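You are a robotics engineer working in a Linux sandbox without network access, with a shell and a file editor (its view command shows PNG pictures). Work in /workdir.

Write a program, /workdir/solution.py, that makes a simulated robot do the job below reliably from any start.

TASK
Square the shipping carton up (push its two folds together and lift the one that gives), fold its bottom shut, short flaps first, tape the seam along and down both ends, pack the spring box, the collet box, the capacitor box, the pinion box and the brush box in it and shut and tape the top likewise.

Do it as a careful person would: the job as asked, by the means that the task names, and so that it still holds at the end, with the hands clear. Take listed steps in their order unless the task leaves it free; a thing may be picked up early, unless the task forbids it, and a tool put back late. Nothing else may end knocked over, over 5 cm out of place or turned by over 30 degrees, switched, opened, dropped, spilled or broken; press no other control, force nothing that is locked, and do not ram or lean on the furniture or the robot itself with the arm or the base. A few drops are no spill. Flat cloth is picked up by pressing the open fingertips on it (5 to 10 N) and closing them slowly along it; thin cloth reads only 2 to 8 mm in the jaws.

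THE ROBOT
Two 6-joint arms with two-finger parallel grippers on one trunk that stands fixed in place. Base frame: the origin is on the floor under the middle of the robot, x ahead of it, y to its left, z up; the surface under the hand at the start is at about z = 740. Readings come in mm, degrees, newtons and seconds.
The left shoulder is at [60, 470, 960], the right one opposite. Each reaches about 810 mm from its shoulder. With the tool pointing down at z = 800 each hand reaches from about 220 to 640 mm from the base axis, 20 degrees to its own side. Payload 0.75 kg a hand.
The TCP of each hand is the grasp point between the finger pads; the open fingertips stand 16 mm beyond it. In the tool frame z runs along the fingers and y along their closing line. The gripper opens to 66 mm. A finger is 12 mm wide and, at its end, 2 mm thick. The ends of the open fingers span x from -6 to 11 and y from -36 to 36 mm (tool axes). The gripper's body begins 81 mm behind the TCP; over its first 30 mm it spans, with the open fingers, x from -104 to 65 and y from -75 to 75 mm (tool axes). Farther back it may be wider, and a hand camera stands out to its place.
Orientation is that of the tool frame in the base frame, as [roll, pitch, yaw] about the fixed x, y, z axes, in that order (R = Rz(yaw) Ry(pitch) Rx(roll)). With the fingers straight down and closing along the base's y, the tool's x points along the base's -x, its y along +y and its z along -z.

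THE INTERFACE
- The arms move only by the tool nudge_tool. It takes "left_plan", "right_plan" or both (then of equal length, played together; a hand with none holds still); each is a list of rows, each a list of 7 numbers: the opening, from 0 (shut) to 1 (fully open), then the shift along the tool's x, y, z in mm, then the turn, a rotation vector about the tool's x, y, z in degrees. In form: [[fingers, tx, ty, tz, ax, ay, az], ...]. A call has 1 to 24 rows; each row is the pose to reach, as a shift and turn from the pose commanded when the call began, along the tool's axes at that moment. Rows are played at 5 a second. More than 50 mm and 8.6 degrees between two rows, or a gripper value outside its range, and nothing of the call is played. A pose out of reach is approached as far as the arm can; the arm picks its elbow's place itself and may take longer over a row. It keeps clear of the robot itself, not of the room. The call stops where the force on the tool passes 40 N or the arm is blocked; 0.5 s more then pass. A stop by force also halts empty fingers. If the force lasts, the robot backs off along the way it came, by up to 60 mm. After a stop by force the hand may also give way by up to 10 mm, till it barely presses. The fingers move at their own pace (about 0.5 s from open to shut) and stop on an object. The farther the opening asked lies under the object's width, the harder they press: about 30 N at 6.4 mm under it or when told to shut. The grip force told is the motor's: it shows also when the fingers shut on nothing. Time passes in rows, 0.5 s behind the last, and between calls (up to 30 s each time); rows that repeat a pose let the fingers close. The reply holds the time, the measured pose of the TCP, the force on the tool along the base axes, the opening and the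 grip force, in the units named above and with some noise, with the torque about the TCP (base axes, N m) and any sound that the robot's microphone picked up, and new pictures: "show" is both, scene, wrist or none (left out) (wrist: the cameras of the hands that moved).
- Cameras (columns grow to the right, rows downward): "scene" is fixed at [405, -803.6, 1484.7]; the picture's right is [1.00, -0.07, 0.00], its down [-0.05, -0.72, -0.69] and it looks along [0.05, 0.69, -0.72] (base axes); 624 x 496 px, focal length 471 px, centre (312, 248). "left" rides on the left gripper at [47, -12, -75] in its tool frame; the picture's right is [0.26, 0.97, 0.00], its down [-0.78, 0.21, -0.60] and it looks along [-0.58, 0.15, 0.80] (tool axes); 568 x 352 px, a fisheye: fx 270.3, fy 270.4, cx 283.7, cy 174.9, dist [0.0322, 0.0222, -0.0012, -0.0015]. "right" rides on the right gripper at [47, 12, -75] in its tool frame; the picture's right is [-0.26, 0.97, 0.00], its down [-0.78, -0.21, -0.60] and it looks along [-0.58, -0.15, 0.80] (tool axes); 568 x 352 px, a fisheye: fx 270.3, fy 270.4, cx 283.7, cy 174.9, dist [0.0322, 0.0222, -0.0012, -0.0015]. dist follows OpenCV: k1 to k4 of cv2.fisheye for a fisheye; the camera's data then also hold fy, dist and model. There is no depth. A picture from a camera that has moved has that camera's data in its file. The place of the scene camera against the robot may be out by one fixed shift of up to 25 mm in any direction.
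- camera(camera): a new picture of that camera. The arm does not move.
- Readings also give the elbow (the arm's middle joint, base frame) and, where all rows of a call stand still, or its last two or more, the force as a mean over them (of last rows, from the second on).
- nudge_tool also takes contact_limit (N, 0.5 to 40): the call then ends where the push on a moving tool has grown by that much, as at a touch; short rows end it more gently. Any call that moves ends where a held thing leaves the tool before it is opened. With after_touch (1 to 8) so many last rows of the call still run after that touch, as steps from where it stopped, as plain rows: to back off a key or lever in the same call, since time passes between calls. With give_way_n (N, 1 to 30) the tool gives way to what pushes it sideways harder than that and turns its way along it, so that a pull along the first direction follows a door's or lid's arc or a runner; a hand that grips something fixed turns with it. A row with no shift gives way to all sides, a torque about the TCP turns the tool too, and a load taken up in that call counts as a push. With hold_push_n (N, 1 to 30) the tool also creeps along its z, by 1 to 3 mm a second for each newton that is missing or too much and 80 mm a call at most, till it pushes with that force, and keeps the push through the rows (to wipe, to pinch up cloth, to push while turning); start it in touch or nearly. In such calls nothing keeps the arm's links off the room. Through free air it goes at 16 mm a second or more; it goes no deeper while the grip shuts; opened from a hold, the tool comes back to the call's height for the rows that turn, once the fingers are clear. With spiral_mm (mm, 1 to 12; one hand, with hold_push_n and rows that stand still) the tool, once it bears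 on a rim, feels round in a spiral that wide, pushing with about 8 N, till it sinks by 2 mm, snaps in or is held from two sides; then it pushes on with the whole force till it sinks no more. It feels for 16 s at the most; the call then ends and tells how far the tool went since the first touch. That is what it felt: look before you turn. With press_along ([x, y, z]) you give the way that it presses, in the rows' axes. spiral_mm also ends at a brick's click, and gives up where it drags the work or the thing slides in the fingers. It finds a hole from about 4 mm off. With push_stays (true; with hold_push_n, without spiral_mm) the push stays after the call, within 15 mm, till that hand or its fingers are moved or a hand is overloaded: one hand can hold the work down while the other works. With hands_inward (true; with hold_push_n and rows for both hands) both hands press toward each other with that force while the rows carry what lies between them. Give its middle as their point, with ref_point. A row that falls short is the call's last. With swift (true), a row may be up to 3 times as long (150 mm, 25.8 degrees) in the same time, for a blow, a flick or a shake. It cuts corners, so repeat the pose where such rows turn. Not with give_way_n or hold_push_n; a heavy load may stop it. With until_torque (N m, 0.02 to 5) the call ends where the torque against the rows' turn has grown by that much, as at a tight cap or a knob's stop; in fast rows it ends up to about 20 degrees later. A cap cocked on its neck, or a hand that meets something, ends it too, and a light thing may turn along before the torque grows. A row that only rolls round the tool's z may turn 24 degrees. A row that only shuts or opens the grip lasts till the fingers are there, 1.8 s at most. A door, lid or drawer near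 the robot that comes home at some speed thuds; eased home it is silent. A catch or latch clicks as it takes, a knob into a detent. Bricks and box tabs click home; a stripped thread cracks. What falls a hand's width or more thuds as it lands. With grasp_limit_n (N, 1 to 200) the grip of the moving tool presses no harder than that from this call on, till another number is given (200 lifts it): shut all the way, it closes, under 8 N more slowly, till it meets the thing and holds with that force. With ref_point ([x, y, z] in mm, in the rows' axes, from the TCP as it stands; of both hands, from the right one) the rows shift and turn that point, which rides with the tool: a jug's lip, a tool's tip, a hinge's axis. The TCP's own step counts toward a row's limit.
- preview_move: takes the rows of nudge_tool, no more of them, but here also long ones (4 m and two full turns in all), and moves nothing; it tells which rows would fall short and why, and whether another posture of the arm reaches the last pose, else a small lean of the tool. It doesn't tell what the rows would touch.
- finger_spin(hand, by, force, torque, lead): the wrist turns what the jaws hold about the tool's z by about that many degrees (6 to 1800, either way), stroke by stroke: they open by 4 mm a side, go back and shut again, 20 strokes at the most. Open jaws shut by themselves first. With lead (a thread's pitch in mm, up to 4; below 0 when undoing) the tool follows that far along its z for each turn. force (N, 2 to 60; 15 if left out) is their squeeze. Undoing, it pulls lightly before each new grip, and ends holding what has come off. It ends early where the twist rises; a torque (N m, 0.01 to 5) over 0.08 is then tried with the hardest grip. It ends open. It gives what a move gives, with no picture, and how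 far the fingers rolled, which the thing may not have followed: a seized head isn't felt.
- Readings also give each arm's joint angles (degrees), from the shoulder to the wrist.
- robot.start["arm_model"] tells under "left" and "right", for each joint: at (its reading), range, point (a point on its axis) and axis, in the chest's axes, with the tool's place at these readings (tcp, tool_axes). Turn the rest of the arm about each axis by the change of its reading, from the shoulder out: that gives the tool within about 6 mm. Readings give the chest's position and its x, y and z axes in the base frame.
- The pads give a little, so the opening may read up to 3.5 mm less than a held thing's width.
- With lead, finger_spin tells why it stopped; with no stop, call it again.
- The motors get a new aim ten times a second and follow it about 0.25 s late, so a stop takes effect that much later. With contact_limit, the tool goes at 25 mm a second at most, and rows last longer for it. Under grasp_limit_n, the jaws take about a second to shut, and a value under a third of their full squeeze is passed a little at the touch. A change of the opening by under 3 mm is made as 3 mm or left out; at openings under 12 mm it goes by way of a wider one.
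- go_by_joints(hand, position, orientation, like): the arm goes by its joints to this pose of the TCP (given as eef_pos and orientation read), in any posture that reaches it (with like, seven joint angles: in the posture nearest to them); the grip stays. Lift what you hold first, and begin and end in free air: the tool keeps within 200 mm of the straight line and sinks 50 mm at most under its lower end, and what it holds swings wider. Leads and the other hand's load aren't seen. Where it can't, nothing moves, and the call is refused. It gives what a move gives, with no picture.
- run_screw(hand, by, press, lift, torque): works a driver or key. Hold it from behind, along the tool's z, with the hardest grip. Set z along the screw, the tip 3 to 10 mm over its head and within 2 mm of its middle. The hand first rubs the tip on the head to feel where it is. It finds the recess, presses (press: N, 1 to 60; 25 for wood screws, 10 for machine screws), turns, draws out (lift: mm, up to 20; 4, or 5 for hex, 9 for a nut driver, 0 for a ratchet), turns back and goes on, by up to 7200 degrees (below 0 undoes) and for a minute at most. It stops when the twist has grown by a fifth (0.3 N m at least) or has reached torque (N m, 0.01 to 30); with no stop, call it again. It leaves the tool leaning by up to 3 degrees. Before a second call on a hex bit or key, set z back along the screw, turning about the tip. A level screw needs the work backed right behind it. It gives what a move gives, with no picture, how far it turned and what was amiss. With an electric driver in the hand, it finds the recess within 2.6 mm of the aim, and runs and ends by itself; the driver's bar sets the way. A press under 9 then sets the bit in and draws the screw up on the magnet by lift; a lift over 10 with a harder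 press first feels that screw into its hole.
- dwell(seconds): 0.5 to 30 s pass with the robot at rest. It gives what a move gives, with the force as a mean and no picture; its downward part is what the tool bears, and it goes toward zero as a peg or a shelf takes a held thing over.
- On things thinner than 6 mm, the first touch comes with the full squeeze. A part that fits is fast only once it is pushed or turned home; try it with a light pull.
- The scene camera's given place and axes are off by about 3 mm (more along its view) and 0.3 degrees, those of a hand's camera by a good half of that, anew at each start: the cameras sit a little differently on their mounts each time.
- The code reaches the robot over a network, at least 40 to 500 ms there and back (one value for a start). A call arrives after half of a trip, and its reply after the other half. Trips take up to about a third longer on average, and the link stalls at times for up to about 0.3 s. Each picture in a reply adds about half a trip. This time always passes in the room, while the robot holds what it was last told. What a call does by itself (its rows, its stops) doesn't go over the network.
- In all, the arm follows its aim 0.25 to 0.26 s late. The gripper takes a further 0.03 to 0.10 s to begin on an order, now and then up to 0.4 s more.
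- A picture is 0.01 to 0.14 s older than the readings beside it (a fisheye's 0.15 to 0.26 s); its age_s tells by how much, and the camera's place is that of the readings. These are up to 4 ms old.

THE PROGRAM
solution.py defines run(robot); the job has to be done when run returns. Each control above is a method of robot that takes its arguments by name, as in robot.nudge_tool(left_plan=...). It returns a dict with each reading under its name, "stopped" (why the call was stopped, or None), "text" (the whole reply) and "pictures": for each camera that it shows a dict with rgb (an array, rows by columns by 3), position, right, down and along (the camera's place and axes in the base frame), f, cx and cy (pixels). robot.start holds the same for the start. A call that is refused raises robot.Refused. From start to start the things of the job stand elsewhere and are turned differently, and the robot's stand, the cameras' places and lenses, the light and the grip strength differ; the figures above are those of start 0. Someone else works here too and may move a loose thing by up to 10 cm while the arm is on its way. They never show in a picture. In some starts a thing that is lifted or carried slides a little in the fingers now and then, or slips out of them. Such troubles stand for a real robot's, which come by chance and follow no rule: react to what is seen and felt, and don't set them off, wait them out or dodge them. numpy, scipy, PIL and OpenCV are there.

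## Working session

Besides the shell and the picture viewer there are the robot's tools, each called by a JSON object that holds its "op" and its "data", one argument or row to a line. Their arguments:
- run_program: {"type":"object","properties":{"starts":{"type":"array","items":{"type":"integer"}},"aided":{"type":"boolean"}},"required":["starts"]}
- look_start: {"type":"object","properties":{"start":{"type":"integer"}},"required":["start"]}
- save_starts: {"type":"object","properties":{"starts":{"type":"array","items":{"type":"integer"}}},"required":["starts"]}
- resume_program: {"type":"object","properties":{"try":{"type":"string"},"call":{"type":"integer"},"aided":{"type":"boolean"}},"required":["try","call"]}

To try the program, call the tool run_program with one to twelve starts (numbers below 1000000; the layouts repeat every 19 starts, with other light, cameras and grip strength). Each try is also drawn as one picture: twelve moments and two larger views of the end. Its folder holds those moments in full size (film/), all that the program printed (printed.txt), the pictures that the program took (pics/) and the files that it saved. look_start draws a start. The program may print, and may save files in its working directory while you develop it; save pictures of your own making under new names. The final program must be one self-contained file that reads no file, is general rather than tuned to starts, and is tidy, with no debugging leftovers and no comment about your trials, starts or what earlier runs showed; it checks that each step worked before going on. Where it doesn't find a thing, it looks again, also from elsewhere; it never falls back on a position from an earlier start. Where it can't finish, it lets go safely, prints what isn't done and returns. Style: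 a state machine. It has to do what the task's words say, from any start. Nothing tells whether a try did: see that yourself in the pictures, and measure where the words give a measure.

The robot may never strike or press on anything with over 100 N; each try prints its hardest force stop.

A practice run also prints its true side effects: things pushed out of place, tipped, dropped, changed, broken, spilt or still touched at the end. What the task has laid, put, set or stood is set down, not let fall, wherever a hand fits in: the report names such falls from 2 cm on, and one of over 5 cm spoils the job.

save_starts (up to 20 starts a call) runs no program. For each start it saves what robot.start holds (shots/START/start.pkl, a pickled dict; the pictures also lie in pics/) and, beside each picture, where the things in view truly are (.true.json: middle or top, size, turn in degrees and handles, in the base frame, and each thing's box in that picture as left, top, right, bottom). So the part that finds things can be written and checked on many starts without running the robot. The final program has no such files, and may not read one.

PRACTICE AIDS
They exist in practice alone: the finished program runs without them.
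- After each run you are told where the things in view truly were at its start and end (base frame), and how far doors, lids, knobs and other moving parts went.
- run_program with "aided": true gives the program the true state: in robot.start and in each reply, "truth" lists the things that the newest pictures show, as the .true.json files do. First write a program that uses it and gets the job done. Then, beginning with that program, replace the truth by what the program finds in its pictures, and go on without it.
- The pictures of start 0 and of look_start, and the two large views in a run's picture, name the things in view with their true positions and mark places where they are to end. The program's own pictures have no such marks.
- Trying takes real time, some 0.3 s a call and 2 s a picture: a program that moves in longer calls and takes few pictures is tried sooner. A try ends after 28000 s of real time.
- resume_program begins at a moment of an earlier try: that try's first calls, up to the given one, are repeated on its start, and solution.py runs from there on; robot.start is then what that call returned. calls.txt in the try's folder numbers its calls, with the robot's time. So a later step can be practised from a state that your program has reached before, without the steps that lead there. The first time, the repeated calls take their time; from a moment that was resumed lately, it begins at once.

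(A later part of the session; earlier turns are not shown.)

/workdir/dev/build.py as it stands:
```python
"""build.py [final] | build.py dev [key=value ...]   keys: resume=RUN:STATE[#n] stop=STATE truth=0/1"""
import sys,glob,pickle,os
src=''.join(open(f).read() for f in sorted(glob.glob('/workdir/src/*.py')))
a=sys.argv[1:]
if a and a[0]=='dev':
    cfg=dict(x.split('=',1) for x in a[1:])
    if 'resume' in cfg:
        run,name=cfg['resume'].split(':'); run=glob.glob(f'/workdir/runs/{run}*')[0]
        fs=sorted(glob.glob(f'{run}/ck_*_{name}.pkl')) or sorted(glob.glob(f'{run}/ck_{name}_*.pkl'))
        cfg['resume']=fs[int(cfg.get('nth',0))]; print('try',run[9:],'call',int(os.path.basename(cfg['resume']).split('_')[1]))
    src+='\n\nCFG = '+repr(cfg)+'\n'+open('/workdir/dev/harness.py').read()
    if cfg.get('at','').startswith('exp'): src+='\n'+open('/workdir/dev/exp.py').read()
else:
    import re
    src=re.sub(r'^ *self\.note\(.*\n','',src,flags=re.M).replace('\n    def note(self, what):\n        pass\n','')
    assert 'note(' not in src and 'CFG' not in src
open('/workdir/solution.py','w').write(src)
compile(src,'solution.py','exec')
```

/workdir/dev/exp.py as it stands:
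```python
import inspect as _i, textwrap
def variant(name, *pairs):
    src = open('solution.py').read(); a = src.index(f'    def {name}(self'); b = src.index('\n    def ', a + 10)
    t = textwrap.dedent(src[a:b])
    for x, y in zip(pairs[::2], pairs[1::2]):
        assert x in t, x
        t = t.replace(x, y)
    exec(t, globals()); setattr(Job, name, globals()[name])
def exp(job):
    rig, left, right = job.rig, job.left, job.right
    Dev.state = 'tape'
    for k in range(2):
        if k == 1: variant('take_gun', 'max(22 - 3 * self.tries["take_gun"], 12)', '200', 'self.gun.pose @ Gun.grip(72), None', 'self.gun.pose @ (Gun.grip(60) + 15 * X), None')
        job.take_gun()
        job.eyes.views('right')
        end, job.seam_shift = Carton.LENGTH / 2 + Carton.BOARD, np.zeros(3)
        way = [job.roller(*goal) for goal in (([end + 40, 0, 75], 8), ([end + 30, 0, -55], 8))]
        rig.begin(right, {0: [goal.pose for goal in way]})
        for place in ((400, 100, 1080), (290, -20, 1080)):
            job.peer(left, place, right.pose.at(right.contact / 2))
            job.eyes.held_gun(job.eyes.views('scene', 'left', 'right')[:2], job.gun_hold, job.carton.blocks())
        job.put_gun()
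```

View /tmp/m.png

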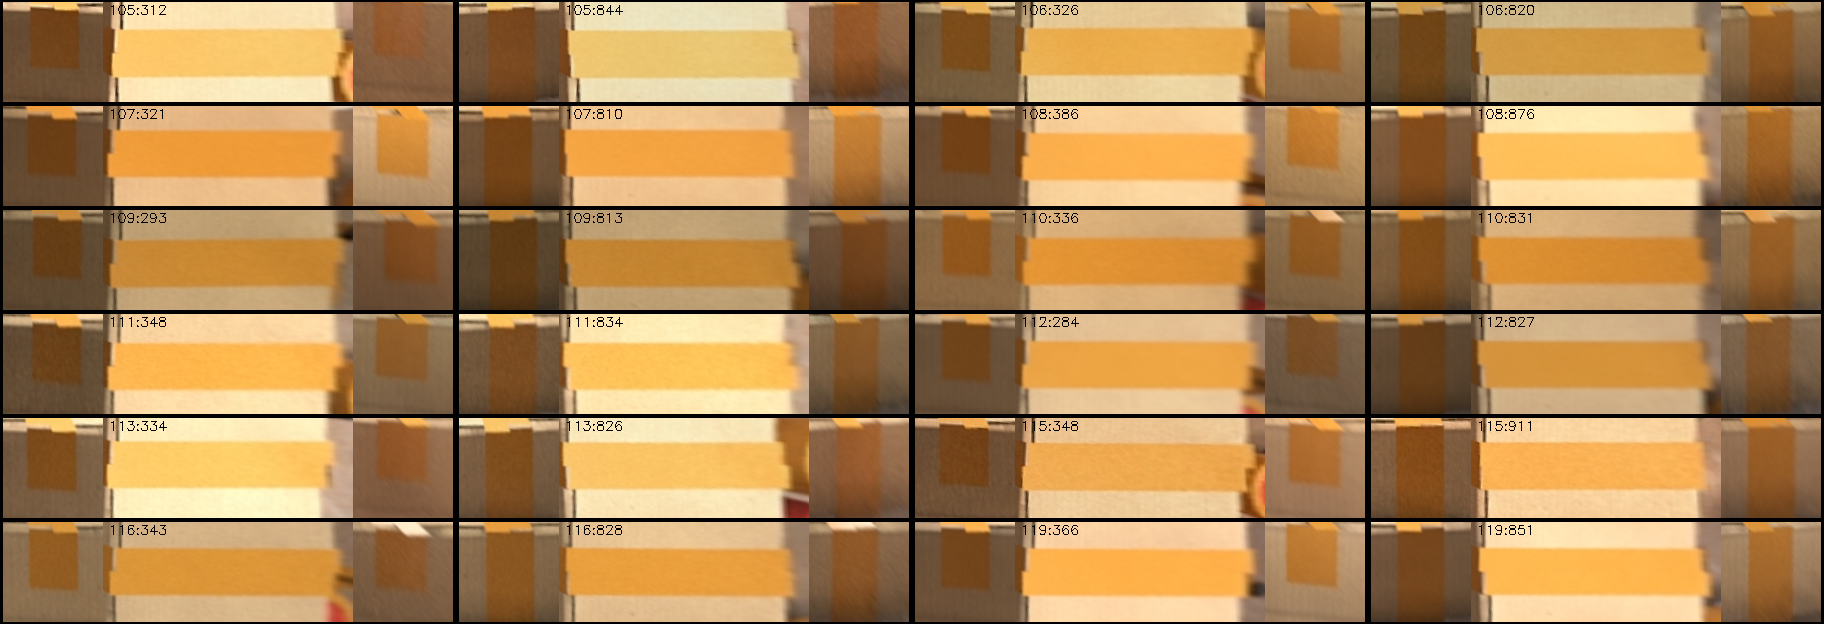

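```bash
cd /workdir && cp -r src keep/src_113 && sed -n 480,1002p src/40_job.py | grep -v "self.note("
```

```text
        """Drags the flat carton under the fingertips to where it is opened; from afar, first with the right hand alone."""
        rig, carton, target, arms = self.rig, self.carton, self.at_opening(), self.rig.arms
        if norm(carton.pose.at([-130, 0, 30]) - self.left.shoulder) > 715:
            target, arms = carton.moved(Pose(target.pose.p + 12 * Y, carton.pose.R)), [self.right]

        def hand(arm, stage, choice):
            (lean, facing), place = choice, stage.pose.at([130 * self.sides[arm] * (len(arms) - 1), 5, 30])
            return leaning(place, unit((arm.shoulder - place) * [1, 1, 0]), lean, facing * Z)

        def way(arm, choice):
            return [hand(arm, carton, choice) + 70 * Z, hand(arm, carton, choice), hand(arm, target, choice)]

        choices = list(itertools.product((10, 20, 28, 35), (-1, 1)))
        self.park(*[arm for arm in rig.arms if arm not in arms])
        grip = 0.0 if len(arms) > 1 else 1.0
        chosen = {arm: rig.begin(arm, {c: way(arm, c) for c in choices}, grip, self.clutter(), enough=15) for arm in arms}
        self.confirm(*arms)
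        self.expect(target)
        rig.move({arm: hand(arm, carton, chosen[arm]) + 20 * Z for arm in arms})
        rig.move({arm: Goal(hand(arm, carton, chosen[arm]), push=-5 * Z) for arm in arms}, step=8)
        goals = {arm: hand(arm, target, chosen[arm]) for arm in arms}
        rig.move({arm: Goal(goal, push=2 * unit(goal.p - arm.target.p + 0.1) - 5 * Z) for arm, goal in goals.items()}, step=10)
        rig.move({arm: [arm.pose + 10 * Z, arm.pose + 70 * Z] for arm in arms}, step=15)
        self.done()

    def open_up(self):
        """Pushes the flat carton's folds together and lifts the right one, between the fingertips, till the short walls stand."""
        rig, left, right, carton = self.rig, self.left, self.right, self.carton
        along, _, front = carton.pose.R.T
        again, raised = self.tries["open_up"] - 1, max(carton.shear, 2)
        openings = {left: 3.0, right: 14.0 - 3 * (again % 2)}

        def nail(arm, place):
            """The hand whose inner fingertip is at a place."""
            outward = self.sides[arm] * along
            return leaning(place + (openings[arm] / 2 + 2) * (outward * cos(30) - Z * sin(30)), outward, 30, front)

        def squeeze(poses, force, weight):
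            return {arm: Goal(pose, push=-force * self.sides[arm] * along - weight * (arm is left or raised < 4) * Z)
                    for arm, pose in poses.items()}

        def span():
            return along @ (right.pose.p - left.pose.p)

        folds = {arm: carton.corner(side, side) for arm, side in self.sides.items()}
        folds[left][2] = TABLE + (openings[left] + 4) * sin(30)
        starts = {arm: nail(arm, folds[arm] + 12 * side * along) for arm, side in self.sides.items()}
        for arm, start in starts.items():
            rig.begin(arm, {0: [start + 70 * Z, start]}, openings[arm] / 66)
        self.confirm(left, right)
        self.expect(*[carton.sheared(shear).settled() for shear in (62, 45, 30, 16)])
        rig.move({arm: start + 20 * Z for arm, start in starts.items()})
        rig.settle(rig.arms)
        rig.move(squeeze(starts, 0, 8), step=8)
        level, shut = right.pose.p[2] - starts[right].p[2], span() - 24
        touches = {arm: arm.pose - 12 * side * along for arm, side in self.sides.items()}
        for force in (6, 9):
            rig.move(squeeze(touches, force, 4), step=6)
            touches = {arm: arm.pose for arm in rig.arms}
        hinge = touches[left].p + (Carton.LENGTH + 3) * along
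        hinge += front * (front @ (touches[right].p - hinge)) + (TABLE + Carton.BOARD + level - hinge[2]) * Z

        def cage(angle, force, lean=30, opening=24, weight=0):
            fold = hinge + Carton.WIDTH * (along * cos(angle) + Z * sin(angle))
            place = fold + (Carton.BOARD - opening / 2 * sin(lean)) * Z - 0.3 * opening * along
            return Goal(leaning(place, along, lean, front), opening / 66, -force * along - weight * Z)

        def stop(force):
            return Goal(touches[left], push=0.8 * force * along - 6 * Z)

        if span() < shut - 30:
            raise Setback("the fingertips do not bear on both folds")
        hardest, low = 15 + 2 * again, max(raised, 11)
        rig.move({left: [stop(12), stop(hardest)],
                  right: [cage(low, force, 30, openings[right]) for force in (12, hardest)]}, step=6)
        rig.move({left: [stop(14), stop(9), stop(5)],
                  right: [cage(20, 14, 30, 16), cage(30, 9, 30, 20), cage(45, 4, 35)]}, step=8)
        if span() > shut - 44:
            rig.move({left: stop(6), right: [cage(20, 6), cage(5, 4)]}, step=10)
            raise Setback("the folds do not give")
        rig.move({left: stop(3),
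                  right: [cage(angle, 3, lean, weight=2) for angle, lean in ((62, 40), (78, 45), (95, 45))]}, step=10)
        rig.wait(10)
        free = cage(74, 0, 45).pose + 5 * Z
        rig.move({left: stop(1), right: [cage(85, 0, 45), free, free + 85 * along]}, step=10)
        rig.move({left: [touches[left] - 15 * along + 5 * Z, touches[left] - 25 * along + 90 * Z],
                  right: free + 90 * along + 50 * Z}, step=20)
        self.done()

    def place(self):
        """Brings the carton to the work place, standing."""
        del self.tries["reach"]
        if self.carton.lying or min(self.carton.bends[1:4:2]) < 35:
            self.carry(self.at_work(self.WORK_YAW - 8 * (self.carton.shear < 75)))
        else:
            self.shove(self.at_work())

    def carry(self, target):
        """Moves the carton by a flap to where the target stands; by a flap that leans, or with a load, it stays on the table."""
        rig, arm, carton, lying = self.rig, self.right, self.carton, self.carton.lying
        flaps = [Carton.LEFT] if lying else [Carton.RIGHT, Carton.LEFT] + [Carton.FAR, Carton.NEAR] * carton.has_bottom
        flaps = [flap for flap in flaps if carton.bends[flap] < 35]
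        dips, alongs = ((25, 35, 45), (-55,)) if lying else ((0,), (0, -45, 45))
        ways = {}
        for flap, dip, lean, along, facing in itertools.product(flaps, dips, (0, -20, 20, -40), alongs, (1, -1)):
            hold = pinch(carton.flap(flap), along, 35, lean, facing).turned(carton.flap(flap).R[:, 0], -dip) - 0.3 * dip * Z
            goal = pinch(target.flap(flap), along, 35, lean, facing)
            height = goal.p[2] + (65 if lying else 20 * (abs(carton.bends[flap]) < 25 and not self.packed))
            ways[flap, dip, lean, along, facing] = [hold.back(80), hold, hold + (height - hold.p[2]) * Z,
                                                    goal + (height - goal.p[2]) * Z, goal, goal.back(75)]
        self.park(self.left)
        choice = rig.begin(arm, ways, 1.0)
        self.confirm(arm)
        self.expect(target)
        _, hold, raised, above, goal, after = ways[choice]
        rig.move({arm: hold}, step=15)
        rig.move({arm: Goal(hold + 2.2 * choice[1] * Z, 0.0)}, step=18)
        rig.jaws({arm: 0.0}, 2)
        self.feel_flap(arm)
        rig.move({arm: [raised, above, goal.toward(above, 0.2)]}, step=18, sweep=5)
        rig.move({arm: Goal(goal, push=-3 * Z)}, step=5)
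        rig.jaws({arm: 0.5})
        rig.move({arm: after}, step=20)
        self.done()

    def square_up(self):
        """Shears the standing carton by its long flaps far past square, so that it springs back to square."""
        rig, carton = self.rig, self.carton
        flaps = {self.left: Carton.RIGHT, self.right: Carton.LEFT}
        leans = {self.left: (50, 56), self.right: (0, -8)}
        along = Carton.LENGTH / 2 - np.clip(32 / np.tan(np.radians(min(carton.shear, 80))), 52, 78)
        square = self.at_work().bent(range(4), 0.0)._replace(shear=88.0)
        lifted = square.moved(square.pose + 15 * Z)

        def hand(arm, stage, lean, facing):
            flap = stage.flap(flaps[arm])
            return pinch(flap, along, 45, lean, facing).turned(flap.R[:, 0], -stage.bends[flaps[arm]])

        def goals(stages, force=0.0):
            apart = [unit(hand(self.right, stage, 0, 1).p - hand(self.left, stage, 0, 1).p) for stage in stages]
            return {arm: [Goal(hand(arm, stage, *choice), push=-force * self.sides[arm] * line)
                          for stage, line in zip(stages, apart)] for arm, choice in chosen.items()}

        def way(arm, choice):
            return [arm.within_reach(hand(arm, carton, *choice) + 70 * Z)] + [hand(arm, stage, *choice) for stage in stages]

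        stages = [carton, carton.moved(carton.pose + 12 * Z)]
        stages += [lifted.sheared(shear) for shear in (max(carton.shear, 60), 90, 115, 139)]
        self.park(self.right)
        chosen = {arm: rig.begin(arm, {c: way(arm, c) for c in itertools.product(leans[arm], (1, -1))}, 0.55, enough=-4)
                  for arm in flaps}
        self.confirm(*flaps)
        self.expect(square)
        rig.move(goals(stages[:1]), step=15)
        rig.settle(rig.arms)
        rig.jaws({arm: 0.0 for arm in flaps}, 5)
        self.feel_flap(*flaps)
        rig.move(goals(stages[1:4], 2), step=10)
        rig.move(goals(stages[4:], 5), step=10)
        rig.wait(14)
        rig.move(goals([lifted.sheared(112), lifted, square]), step=12)
        rig.jaws({arm: 0.5 for arm in flaps})
        rig.move({arm: arm.target.back(35) + 50 * Z for arm in flaps}, step=15)
        self.done()

    def crease_short(self):
        """Bends a short flap inward by pinching it and rolling the hand about its crease."""
        rig, arm, carton = self.rig, self.right, self.carton
        flap = Carton.NEAR if carton.bends[Carton.NEAR] < 18 else Carton.FAR

        def hand(bend, along, lean, facing):
            return pinch(carton.flap(flap, bend), along, 40, lean, facing)

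        start = carton.bends[flap]
        choices = itertools.product((0, -12, 12, -24, 24), (0, -8, 8, -16, 16), (1, -1))
        self.park(self.left)
        choice = rig.begin(arm, {c: [hand(start, *c).back(80), hand(start, *c), hand(55, *c)] for c in choices}, 0.7,
                           avoid=[carton.blocks()[4 + long] for long in (Carton.LEFT, Carton.RIGHT)])
        self.confirm(arm)
        self.expect(carton.bent([flap], 30.0))
        rig.move({arm: hand(start, *choice)}, step=20)
        rig.jaws({arm: 0.0}, 5)
        self.feel_flap(arm)
        rig.move({arm: [Goal(hand(bend, *choice), push=-10 * Z) for bend in np.linspace(start, 55, 5)]}, sweep=4)
        rig.wait(8)
        rig.move({arm: [hand(55, *choice), hand(31, *choice)]}, sweep=4)
        rig.jaws({arm: 0.35}, 3)
        rig.move({arm: [hand(31, *choice).back(60), hand(31, *choice).back(60) + 50 * Z]}, step=20)
        self.done()

    def fold_short(self):
        """Pushes both short flaps deep into the carton, so that they spring back to level; any higher, they jam the long ones."""
        rig, carton = self.rig, self.carton
        flaps = {self.left: Carton.NEAR, self.right: Carton.FAR}
        leans = {50: 42, 80: 45, 95: 48, 110: 48, 125: 42, 137: 33, 146: 24}

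        def finger(arm, bend, radius, force):
            """The hand leans so far that its body stays beyond the ends of the long flaps."""
            flap, lean = carton.flap(flaps[arm], bend), np.interp(bend, list(leans), list(leans.values()))
            return Goal(leaning(flap.at([0, 8, radius]), carton.wall(flaps[arm]).R[:, 1], lean), 0.0, -force * flap.R[:, 1])

        for arm in flaps:
            rig.begin(arm, {0: [finger(arm, -5, 110, 0).pose, finger(arm, 146, 52, 0).pose]}, 0.0)
        self.confirm(*flaps)
        self.expect(carton.bent(flaps.values(), 87.0))
        rig.move({arm: finger(arm, 10, 56, 0) for arm in flaps})
        rig.settle(rig.arms, 3)
        rig.move({arm: [finger(arm, bend, 52, bend / 14) for bend in leans] for arm in flaps}, step=8, sweep=4)
        rig.wait(17)
        release = ((128, 52, 3), (100, 50, 0), (60, 52, 0), (0, 130, 0))
        rig.move({arm: [finger(arm, *stage) for stage in release] for arm in flaps}, step=14)
        self.done()

    def long_finger(self, arm, bend, radius, force, slant, face=1):
        """A shut hand that pushes at the outer (face 1) or inner (-1) face of the long flap on its side."""
        carton, side = self.carton, -self.sides[arm]
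        flap = carton.flap(Carton.LEFT if side > 0 else Carton.RIGHT, bend)
        along, across, _ = carton.pose.R.T
        lengthwise, outward = slant
        tool = -unit(Z + along * np.tan(np.radians(lengthwise)) + side * across * np.tan(np.radians(outward)))
        place, normal = flap.at([0, 4 * face, radius]), face * flap.R[:, 1]
        if face > 0 > bend:
            place, normal = flap.at([0, 4, Carton.FLAP]) - (Carton.FLAP - radius) * Z, side * across
        return Goal(Pose(place - 25 * along, axes(tool, -side * along)), 0.0, -force * normal)

    # For each hand and face: how far the wrist may lean along the carton and away from it.
    SLANTS = {("left", 1): [(-42, 38), (-48, 40), (-53, 42)], ("right", 1): [(15, 32), (25, 35), (5, 32)],
              ("left", -1): [(-38, 0), (-45, 0), (-52, 0)], ("right", -1): [(30, 5), (20, 5)]}

    def push_long(self, face, final):
        """Pushes both long flaps to a bend, from which they spring back. A flap that is shut already is held down first."""
        rig, carton = self.rig, self.carton
        starts = {self.left: carton.bends[Carton.LEFT], self.right: carton.bends[Carton.RIGHT]}
        holding = [arm for arm in starts if starts[arm] > 40 and face > 0]

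        def beside(arm, slant):
            touch = self.long_finger(arm, starts[arm], 58, 1, slant, face)
            return touch.pose - 20 * touch.push

        def pushing(arm, bend):
            if arm in holding:
                return self.long_finger(arm, 90, 62, 16, slants[arm])
            gone = max(face * (bend - starts[arm]), 0)
            force = np.interp(gone, [0, 20, 70, 90], [2, 5, 6, 9])
            return self.long_finger(arm, starts[arm] + face * gone, 59 + 3 * face, force, slants[arm], face)

        def way(arm, slant):
            return [beside(arm, slant) + 75 * Z, beside(arm, slant), self.long_finger(arm, final, 58, 0, slant, face).pose]

        slants = {arm: rig.begin(arm, {slant: way(arm, slant) for slant in self.SLANTS[arm.name, face]}, 0.0, enough=10)
                  for arm in starts}
        self.confirm(*starts)
        self.expect(carton.bent([Carton.LEFT, Carton.RIGHT], 0.59 * final))
        rig.move({arm: beside(arm, slants[arm]) for arm in starts})
        rig.settle(rig.arms, 3)
        for arm in holding:
            rig.move({arm: [self.long_finger(arm, 70, 60, 4, slants[arm]), pushing(arm, 90)]}, step=8)
        bends = np.arange(final, face * min(face * start for start in starts.values()), -14 * face)[::-1]
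        rig.insist([{arm: pushing(arm, bend) for arm in starts} for bend in bends], 6 if face > 0 else 0)
        rig.wait(12)
        release = ((62, 55), (33, 58), (10, 125))
        rig.move({arm: [self.long_finger(arm, face * bend, radius, 0, slants[arm], face) for bend, radius in release]
                  for arm in starts}, step=12)
        self.done()

    def splay(self):
        """Spreads the long flaps so that a hand fits in."""
        self.push_long(-1, -95.0)

    def fold_long(self):
        """Pushes the long flaps down; they spring back to a gable."""
        self.push_long(1, 90.0)

    def shove(self, target):
        """Slides the shut carton over the table, caged at two opposite corners between open fingers."""
        rig, carton = self.rig, self.carton

        def hand(arm, stage, choice, away=0.0):
            side, (lean, facing) = self.sides[arm], choice
            outward = side * stage.pose.R @ heading(-45)
            place = stage.corner(side, -side) + (away - 23) * outward + 12 * Z
            return Goal(leaning(place, outward, lean, facing * Z), 1.0, -2.5 * outward * (away == 0))

        def way(arm, choice):
            poses = [hand(arm, stage, choice, away).pose for stage, away in stages]
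            return [poses[0] + 70 * Z] + poses

        stages = [(carton, 22), (carton, 0), (target, 0), (target, 25)]
        choices = list(itertools.product((40, 32, 25, 48), (-1, 1)))
        chosen = {arm: rig.begin(arm, {c: way(arm, c) for c in choices}, 1.0, self.clutter(), enough=15) for arm in rig.arms}
        self.confirm(*rig.arms)
        self.expect(target)
        for stage, away in stages:
            rig.move({arm: hand(arm, stage, chosen[arm], away) for arm in rig.arms}, step=8, sweep=3)
        rig.move({arm: arm.target + 80 * Z for arm in rig.arms})
        self.done()

    def swing(self):
        """Turns the carton so that both hands reach its ends."""
        self.shove(self.at_turning())

    def turn_over(self):
        """Squeezes the carton's ends between both hands and lays it on its side, the open flaps toward the robot."""
        rig, carton, pivot = self.rig, self.carton, np.array([0, -25.0, 2])
        lying = carton.pose @ Pose(np.zeros(3), turn(X, -90))
        lying = lying + (TABLE + Carton.WIDTH / 2 + Carton.BOARD - lying.p[2]) * Z + 20 * carton.pose.R[:, 1]
        start, end = carton.pose.at(pivot), lying.at(pivot)
        stages = [(start, 0), (start + 45 * Z, 0), (start + 45 * Z, 45), (end + 30 * Z, 90), (end + 2 * Z, 90)]

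        def hand(arm, stage, choice, away=0.0):
            """Fingertips grip a wall only while they stand nearly square to it."""
            (place, roll), (dip, swing, facing) = stage, choice
            outward = self.sides[arm] * carton.pose.R[:, 0]
            pose = leaning(place + (Carton.LENGTH / 2 + Carton.BOARD + 1 + away) * outward, turn(Z, -swing) @ outward, 90 - dip)
            return pose.rolled(facing + self.sides[arm] * roll)

        def way(arm, choice):
            touch = hand(arm, stages[0], choice, 22)
            return [touch + 100 * Z, touch] + [hand(arm, stage, choice) for stage in stages]

        def goals(stages, force, away=0.0):
            return {arm: [Goal(hand(arm, stage, chosen[arm], away), push=-force * side * carton.pose.R[:, 0]) for stage in stages]
                    for arm, side in self.sides.items()}

        choices = [(*slant, facing) for slant in ((8, 0), (8, 8), (13, 0), (13, 8)) for facing in range(-180, 180, 45)]
        chosen = {arm: rig.begin(arm, {c: way(arm, c) for c in choices}, 0.0, self.clutter(), enough=15) for arm in rig.arms}
        self.confirm(*rig.arms)
        self.expect(Carton(lying @ Pose(np.zeros(3), turn(X, 180)), 180 - carton.shear, (0.0,) * 4 + (90.0,) * 4))
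        rig.move(goals(stages[:1], 0, 22))
        rig.settle(rig.arms)
        rig.move(goals(stages[:1], 0), step=6)
        rig.move(goals(stages[:1], 11), step=6)
        for stage in stages[1:]:
            rig.move(goals([stage], 11), step=10, sweep=5)
        rig.move(goals(stages[-1:], 0, 25), step=6)
        rig.move({arm: arm.target + 120 * Z for arm in rig.arms})
        self.done()

    # ---- the tape

    def hold_gun(self, hold):
        """Notes how the hand lies in the gun's frame, or that it has let go."""
        arm, self.gun_hold = self.right, hold
        if hold is None:
            arm.load, arm.contact, arm.cargo = None, np.zeros(3), np.zeros((0, 4))
        else:
            arm.load, arm.contact = (Gun.WEIGHT, hold.local([20, 0, 0])), hold.local(Gun.ROLLER)
            arm.cargo = np.column_stack([hold.local(Gun.BALLS[:, :3]), Gun.BALLS[:, 3]])

    def gun_misplaced(self):
        return self.gun_home is not None and astray(self.gun, self.gun_home, 35, 20)

    def spot_gun(self, guess):
        """Finds the tape gun on the table with the camera of the hand above it."""
        handle, share = self.eyes.locate(self.eyes.views("right"), "handle", Handle(guess.pose), self.clutter(but="gun"), 56)
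        self.gun = Gun(handle.pose) if share >= self.eyes.PLAIN else None

    def take_gun(self):
        """Takes the tape gun by its handle; it tips in the jaws till the handle rests against the hand."""
        rig, arm, known = self.rig, self.right, self.gun
        hand = known.pose @ Gun.grip(72)
        rig.begin(arm, {0: [hand.back(100), hand, hand + 190 * Z]}, 1.0)
        misplaced = self.gun_misplaced()
        self.spot_gun(known)
        if self.gun is None or astray(self.gun, known, 30, 12):
            self.gun_home = self.gun_home if misplaced else None
            raise Setback("the tape gun is not where it was")
        self.gun_home = self.gun_home or self.gun
        hand, self.gun = self.gun.pose @ Gun.grip(72), None
        rig.move({arm: hand.back(50)})
        rig.settle([arm])
        rig.move({arm: hand}, step=12)
        rig.settle([arm])
        rig.jaws({arm: 0.0}, 8, grasp_limit_n=max(22 - 3 * self.tries["take_gun"], 12))
        if not 16 < arm.opening < 28:
            raise Setback("the fingers have missed the tape gun's handle")
        self.hold_gun(Gun.grip(34))
        rig.move({arm: hand + 190 * Z}, step=10)
        rig.jaws({arm: 0.0}, grasp_limit_n=200)

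    def roller(self, place, lean, push=NO_PUSH):
        """The goal that brings the gun's roller to a place in the lid's frame."""
        lid = self.carton.lid
        attitude = lid.R @ axes(-Y, X * sin(lean) - Z * cos(lean))
        gun = Pose(lid.at(place + self.seam_shift) - attitude @ Gun.ROLLER, attitude)
        return Goal(gun @ self.gun_hold, 0.0, lid.R @ push)

    def land(self, place, normal, lean, force):
        """Sets the roller on a face with a force, and notes where the face is felt."""
        rig, arm = self.rig, self.right
        rig.move({arm: self.roller(place + 20 * normal, lean)}, step=12)
        rig.settle([arm])
        rig.move({arm: self.roller(place + 3 * normal, lean)}, step=5)
        for _ in range(4):
            rig.move({arm: self.roller(place, lean, -force * normal)}, step=5)
            short = (arm.pose.at(arm.contact) - arm.target.at(arm.contact)) @ self.carton.lid.R @ normal
            self.seam_shift += short * normal
            if abs(self.seam_shift @ normal) > 36:
                raise Setback("the roller does not meet the carton")
            if abs(short) < 2.5:
                return

    def stroke(self, start, end, normal, lean, overrun=0):
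        """Rolls tape on between two places on a face; where the tape is not heard to run, it tries beside that."""
        rig, arm = self.rig, self.right
        places = np.linspace(start, end, int(norm(np.subtract(end, start)) / 40) + 2) + Gun.ROLLER_RADIUS * normal
        onward, done, middle = unit(places[1] - places[0]), 0, self.seam_shift[1]
        self.seam_shift[0] = 0
        for aside, force in ((0, 7), (0, 9), (14, 8), (-14, 8)):
            self.seam_shift[1], done = middle + aside, max(done - 1, 0)
            self.land(places[done], normal, lean, force)
            for place in places[done + 1:]:
                rips = rig.rips
                rig.move({arm: self.roller(place, lean, onward - force * normal)}, step=5)
                if rig.rips == rips:
                    break
                done += 1
            else:
                place = place + overrun * onward
                rig.move({arm: self.roller(place, lean, onward - force * normal)}, step=5)
            rig.move({arm: self.roller(place + 20 * normal, lean)}, step=8)
            if done == len(places) - 1:
                return
        raise Setback("the tape does not take")

    def hold_lid(self, way, force):
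        """Presses the long flaps flat with the left hand."""
        self.rig.move({self.left: way[:-1] + [Goal(way[-1], push=-force * Z)]}, step=9)
        if abs(self.left.pose.p[2] - way[-1].p[2] - 5) > 15:
            raise Setback("the flaps do not lie flat under the hand")

    def tape(self):
        """Rolls one strip up the far end, along the seam and down the near end, while the left hand holds the flaps."""
        rig, left, right, lid = self.rig, self.left, self.right, self.carton.lid
        end, self.seam_shift = Carton.LENGTH / 2 + Carton.BOARD, np.zeros(3)
        way = [self.roller(*goal) for goal in (([end + 40, 0, 75], 8), ([end + 30, 0, -55], 8), ([0, 0, 12], 12),
                                               ([-end, 0, 12], 12), ([-end - 30, 0, -55], 55))]
        rig.begin(right, {0: [goal.pose for goal in way]})
        self.peer(left, lid.at([-210, -10, 165]), right.pose.at(right.contact / 2))
        hold, share = self.eyes.held_gun(self.eyes.views("scene", "left"), self.gun_hold, self.carton.blocks())
        if share >= self.eyes.FAINT - 0.1:
            self.hold_gun(hold)
        if self.gun_hold.angle_to(Gun.grip(34)) > 16:
            self.put_gun()
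            raise Setback("the tape gun has not tipped against the hand")
        press = leaning(lid.at([-65, 0, 0]), lid.R @ heading(150), 45)
        edges = [self.carton.flap(flap).at([0, 0, Carton.FLAP]) for flap in (Carton.LEFT, Carton.RIGHT)]
        astride = press + (lid.local(edges)[:, 1].mean() - 5) * lid.R[:, 1]
        rig.begin(left, {0: [astride + 95 * Z, press]}, 1.0)
        self.confirm(left)
        self.expect(self.carton.bent(range(4), 90.0))
        self.fresh_tape = True
        rig.move({left: astride + 62 * Z}, step=12)
        rig.settle([left])
        self.hold_lid([Goal(astride + 35 * Z, push=-7 * Z), press], 20)
        shut, share = self.eyes.refine(self.eyes.views("scene"), "carton", self.guesses[0], self.covers())
        if share >= self.eyes.FAINT:
            self.carton = self.carton.moved(shut.pose)
            self.expect(shut)
        self.stroke([end, 0, -49], [end, 0, -18], X, 8, overrun=24)
        rig.move({right: self.roller([end + 25, 0, 32], 10)}, step=12)
        self.stroke([end - 20, 0, 0], [5, 0, 0], Z, 12)
        aside = leaning(self.carton.lid.at([-10, 56, 0]), lid.R @ heading(135), 45)
        self.hold_lid([press + 25 * Z, Goal(aside + 25 * Z, 0.0), aside], 20)
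        self.stroke([20, 0, 0], [18 - end, 0, 0], Z, 12, overrun=20)
        rig.move({right: self.roller([-end - 38, 0, 32], 55)}, step=12, sweep=4)
        self.stroke([-end, -2, -18], [-end, -2, -38], -X, 55, overrun=5)
        self.seam_shift = np.zeros(3)
        rig.move({right: [self.roller([-end - 50, 0, 25], 50), self.roller([-end - 90, 0, 70], 30)]}, step=12)
        rig.move({left: aside + 100 * Z})
        self.done()

    def put_gun(self):
        """Lays the tape gun down where it was found."""
        rig, arm = self.rig, self.right
        down = self.gun_home.pose @ Gun.grip(72)
        self.park(self.left)
        rig.begin(arm, {0: [down + 190 * Z, down]})
        rig.move({arm: down + 3 * Z}, step=8)
        self.hold_gun(None)
        self.gun = self.gun_home
        rig.move({arm: down}, step=5)
        rig.jaws({arm: 0.8})
        rig.move({arm: down.back(110)}, step=15)
        self.spot_gun(self.gun_home)

    def check_tape(self):
```

```bash
cd /workdir && python dev/build.py && python -m py_compile solution.py && wc solution.py && grep -n "note\|truth\|open(\|pickle\|print(" solution.py | head -20; awk 'length>130' solution.py | wc -l; sed -n 1,40p solution.py; cp solution.py keep/final_114.py; md5sum solution.py
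```

```text
  2083  13090 108630 solution.py
223:    def footprint(self):
1047:                    hidden = 0 if kind == "gun" else min((~view.shows(view.project(thing.footprint()))).sum() for view in views)
1159:                print(f"{name}: {setback}")
1163:        print("The carton is packed, shut and taped.")
1207:        """Stops pushing, lets go of the carton and takes the free hands away; notes a load that is gone."""
1235:        print(f"Giving up at '{name}':", "; ".join(undone) + ".")
1434:        """Finds a box on the table with the camera of the hand above it, and notes its place."""
1514:        return min(gap(zone, box.footprint()).min() for zone in zones) < margin or \
1970:        """Sets the roller on a face with a force, and notes where the face is felt."""
0
"""Squares a flat shipping carton, closes and tapes its bottom, packs five boxes and closes and tapes its top.

Lengths are in mm, angles in degrees, forces in N; places are in the base frame unless a name says otherwise.
"""
import itertools
from collections import Counter, namedtuple
from contextlib import suppress
from functools import partial

import cv2
import numpy as np
from scipy import ndimage, optimize
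from scipy.spatial.transform import Rotation

X, Y, Z = np.eye(3)
NO_PUSH = np.zeros(3)
TABLE = 740.0


class Setback(Exception):
    """A step did not work out."""


class Blocked(Setback):
    """The robot stopped a move."""


class Unreachable(Setback):
    """An arm cannot take a pose."""


# ---------------------------------------------------------------- geometry

def sin(angle):
    return np.sin(np.radians(angle))


def cos(angle):
    return np.cos(np.radians(angle))

3352444b27e703043ad3c93eb635fc69  solution.py
```

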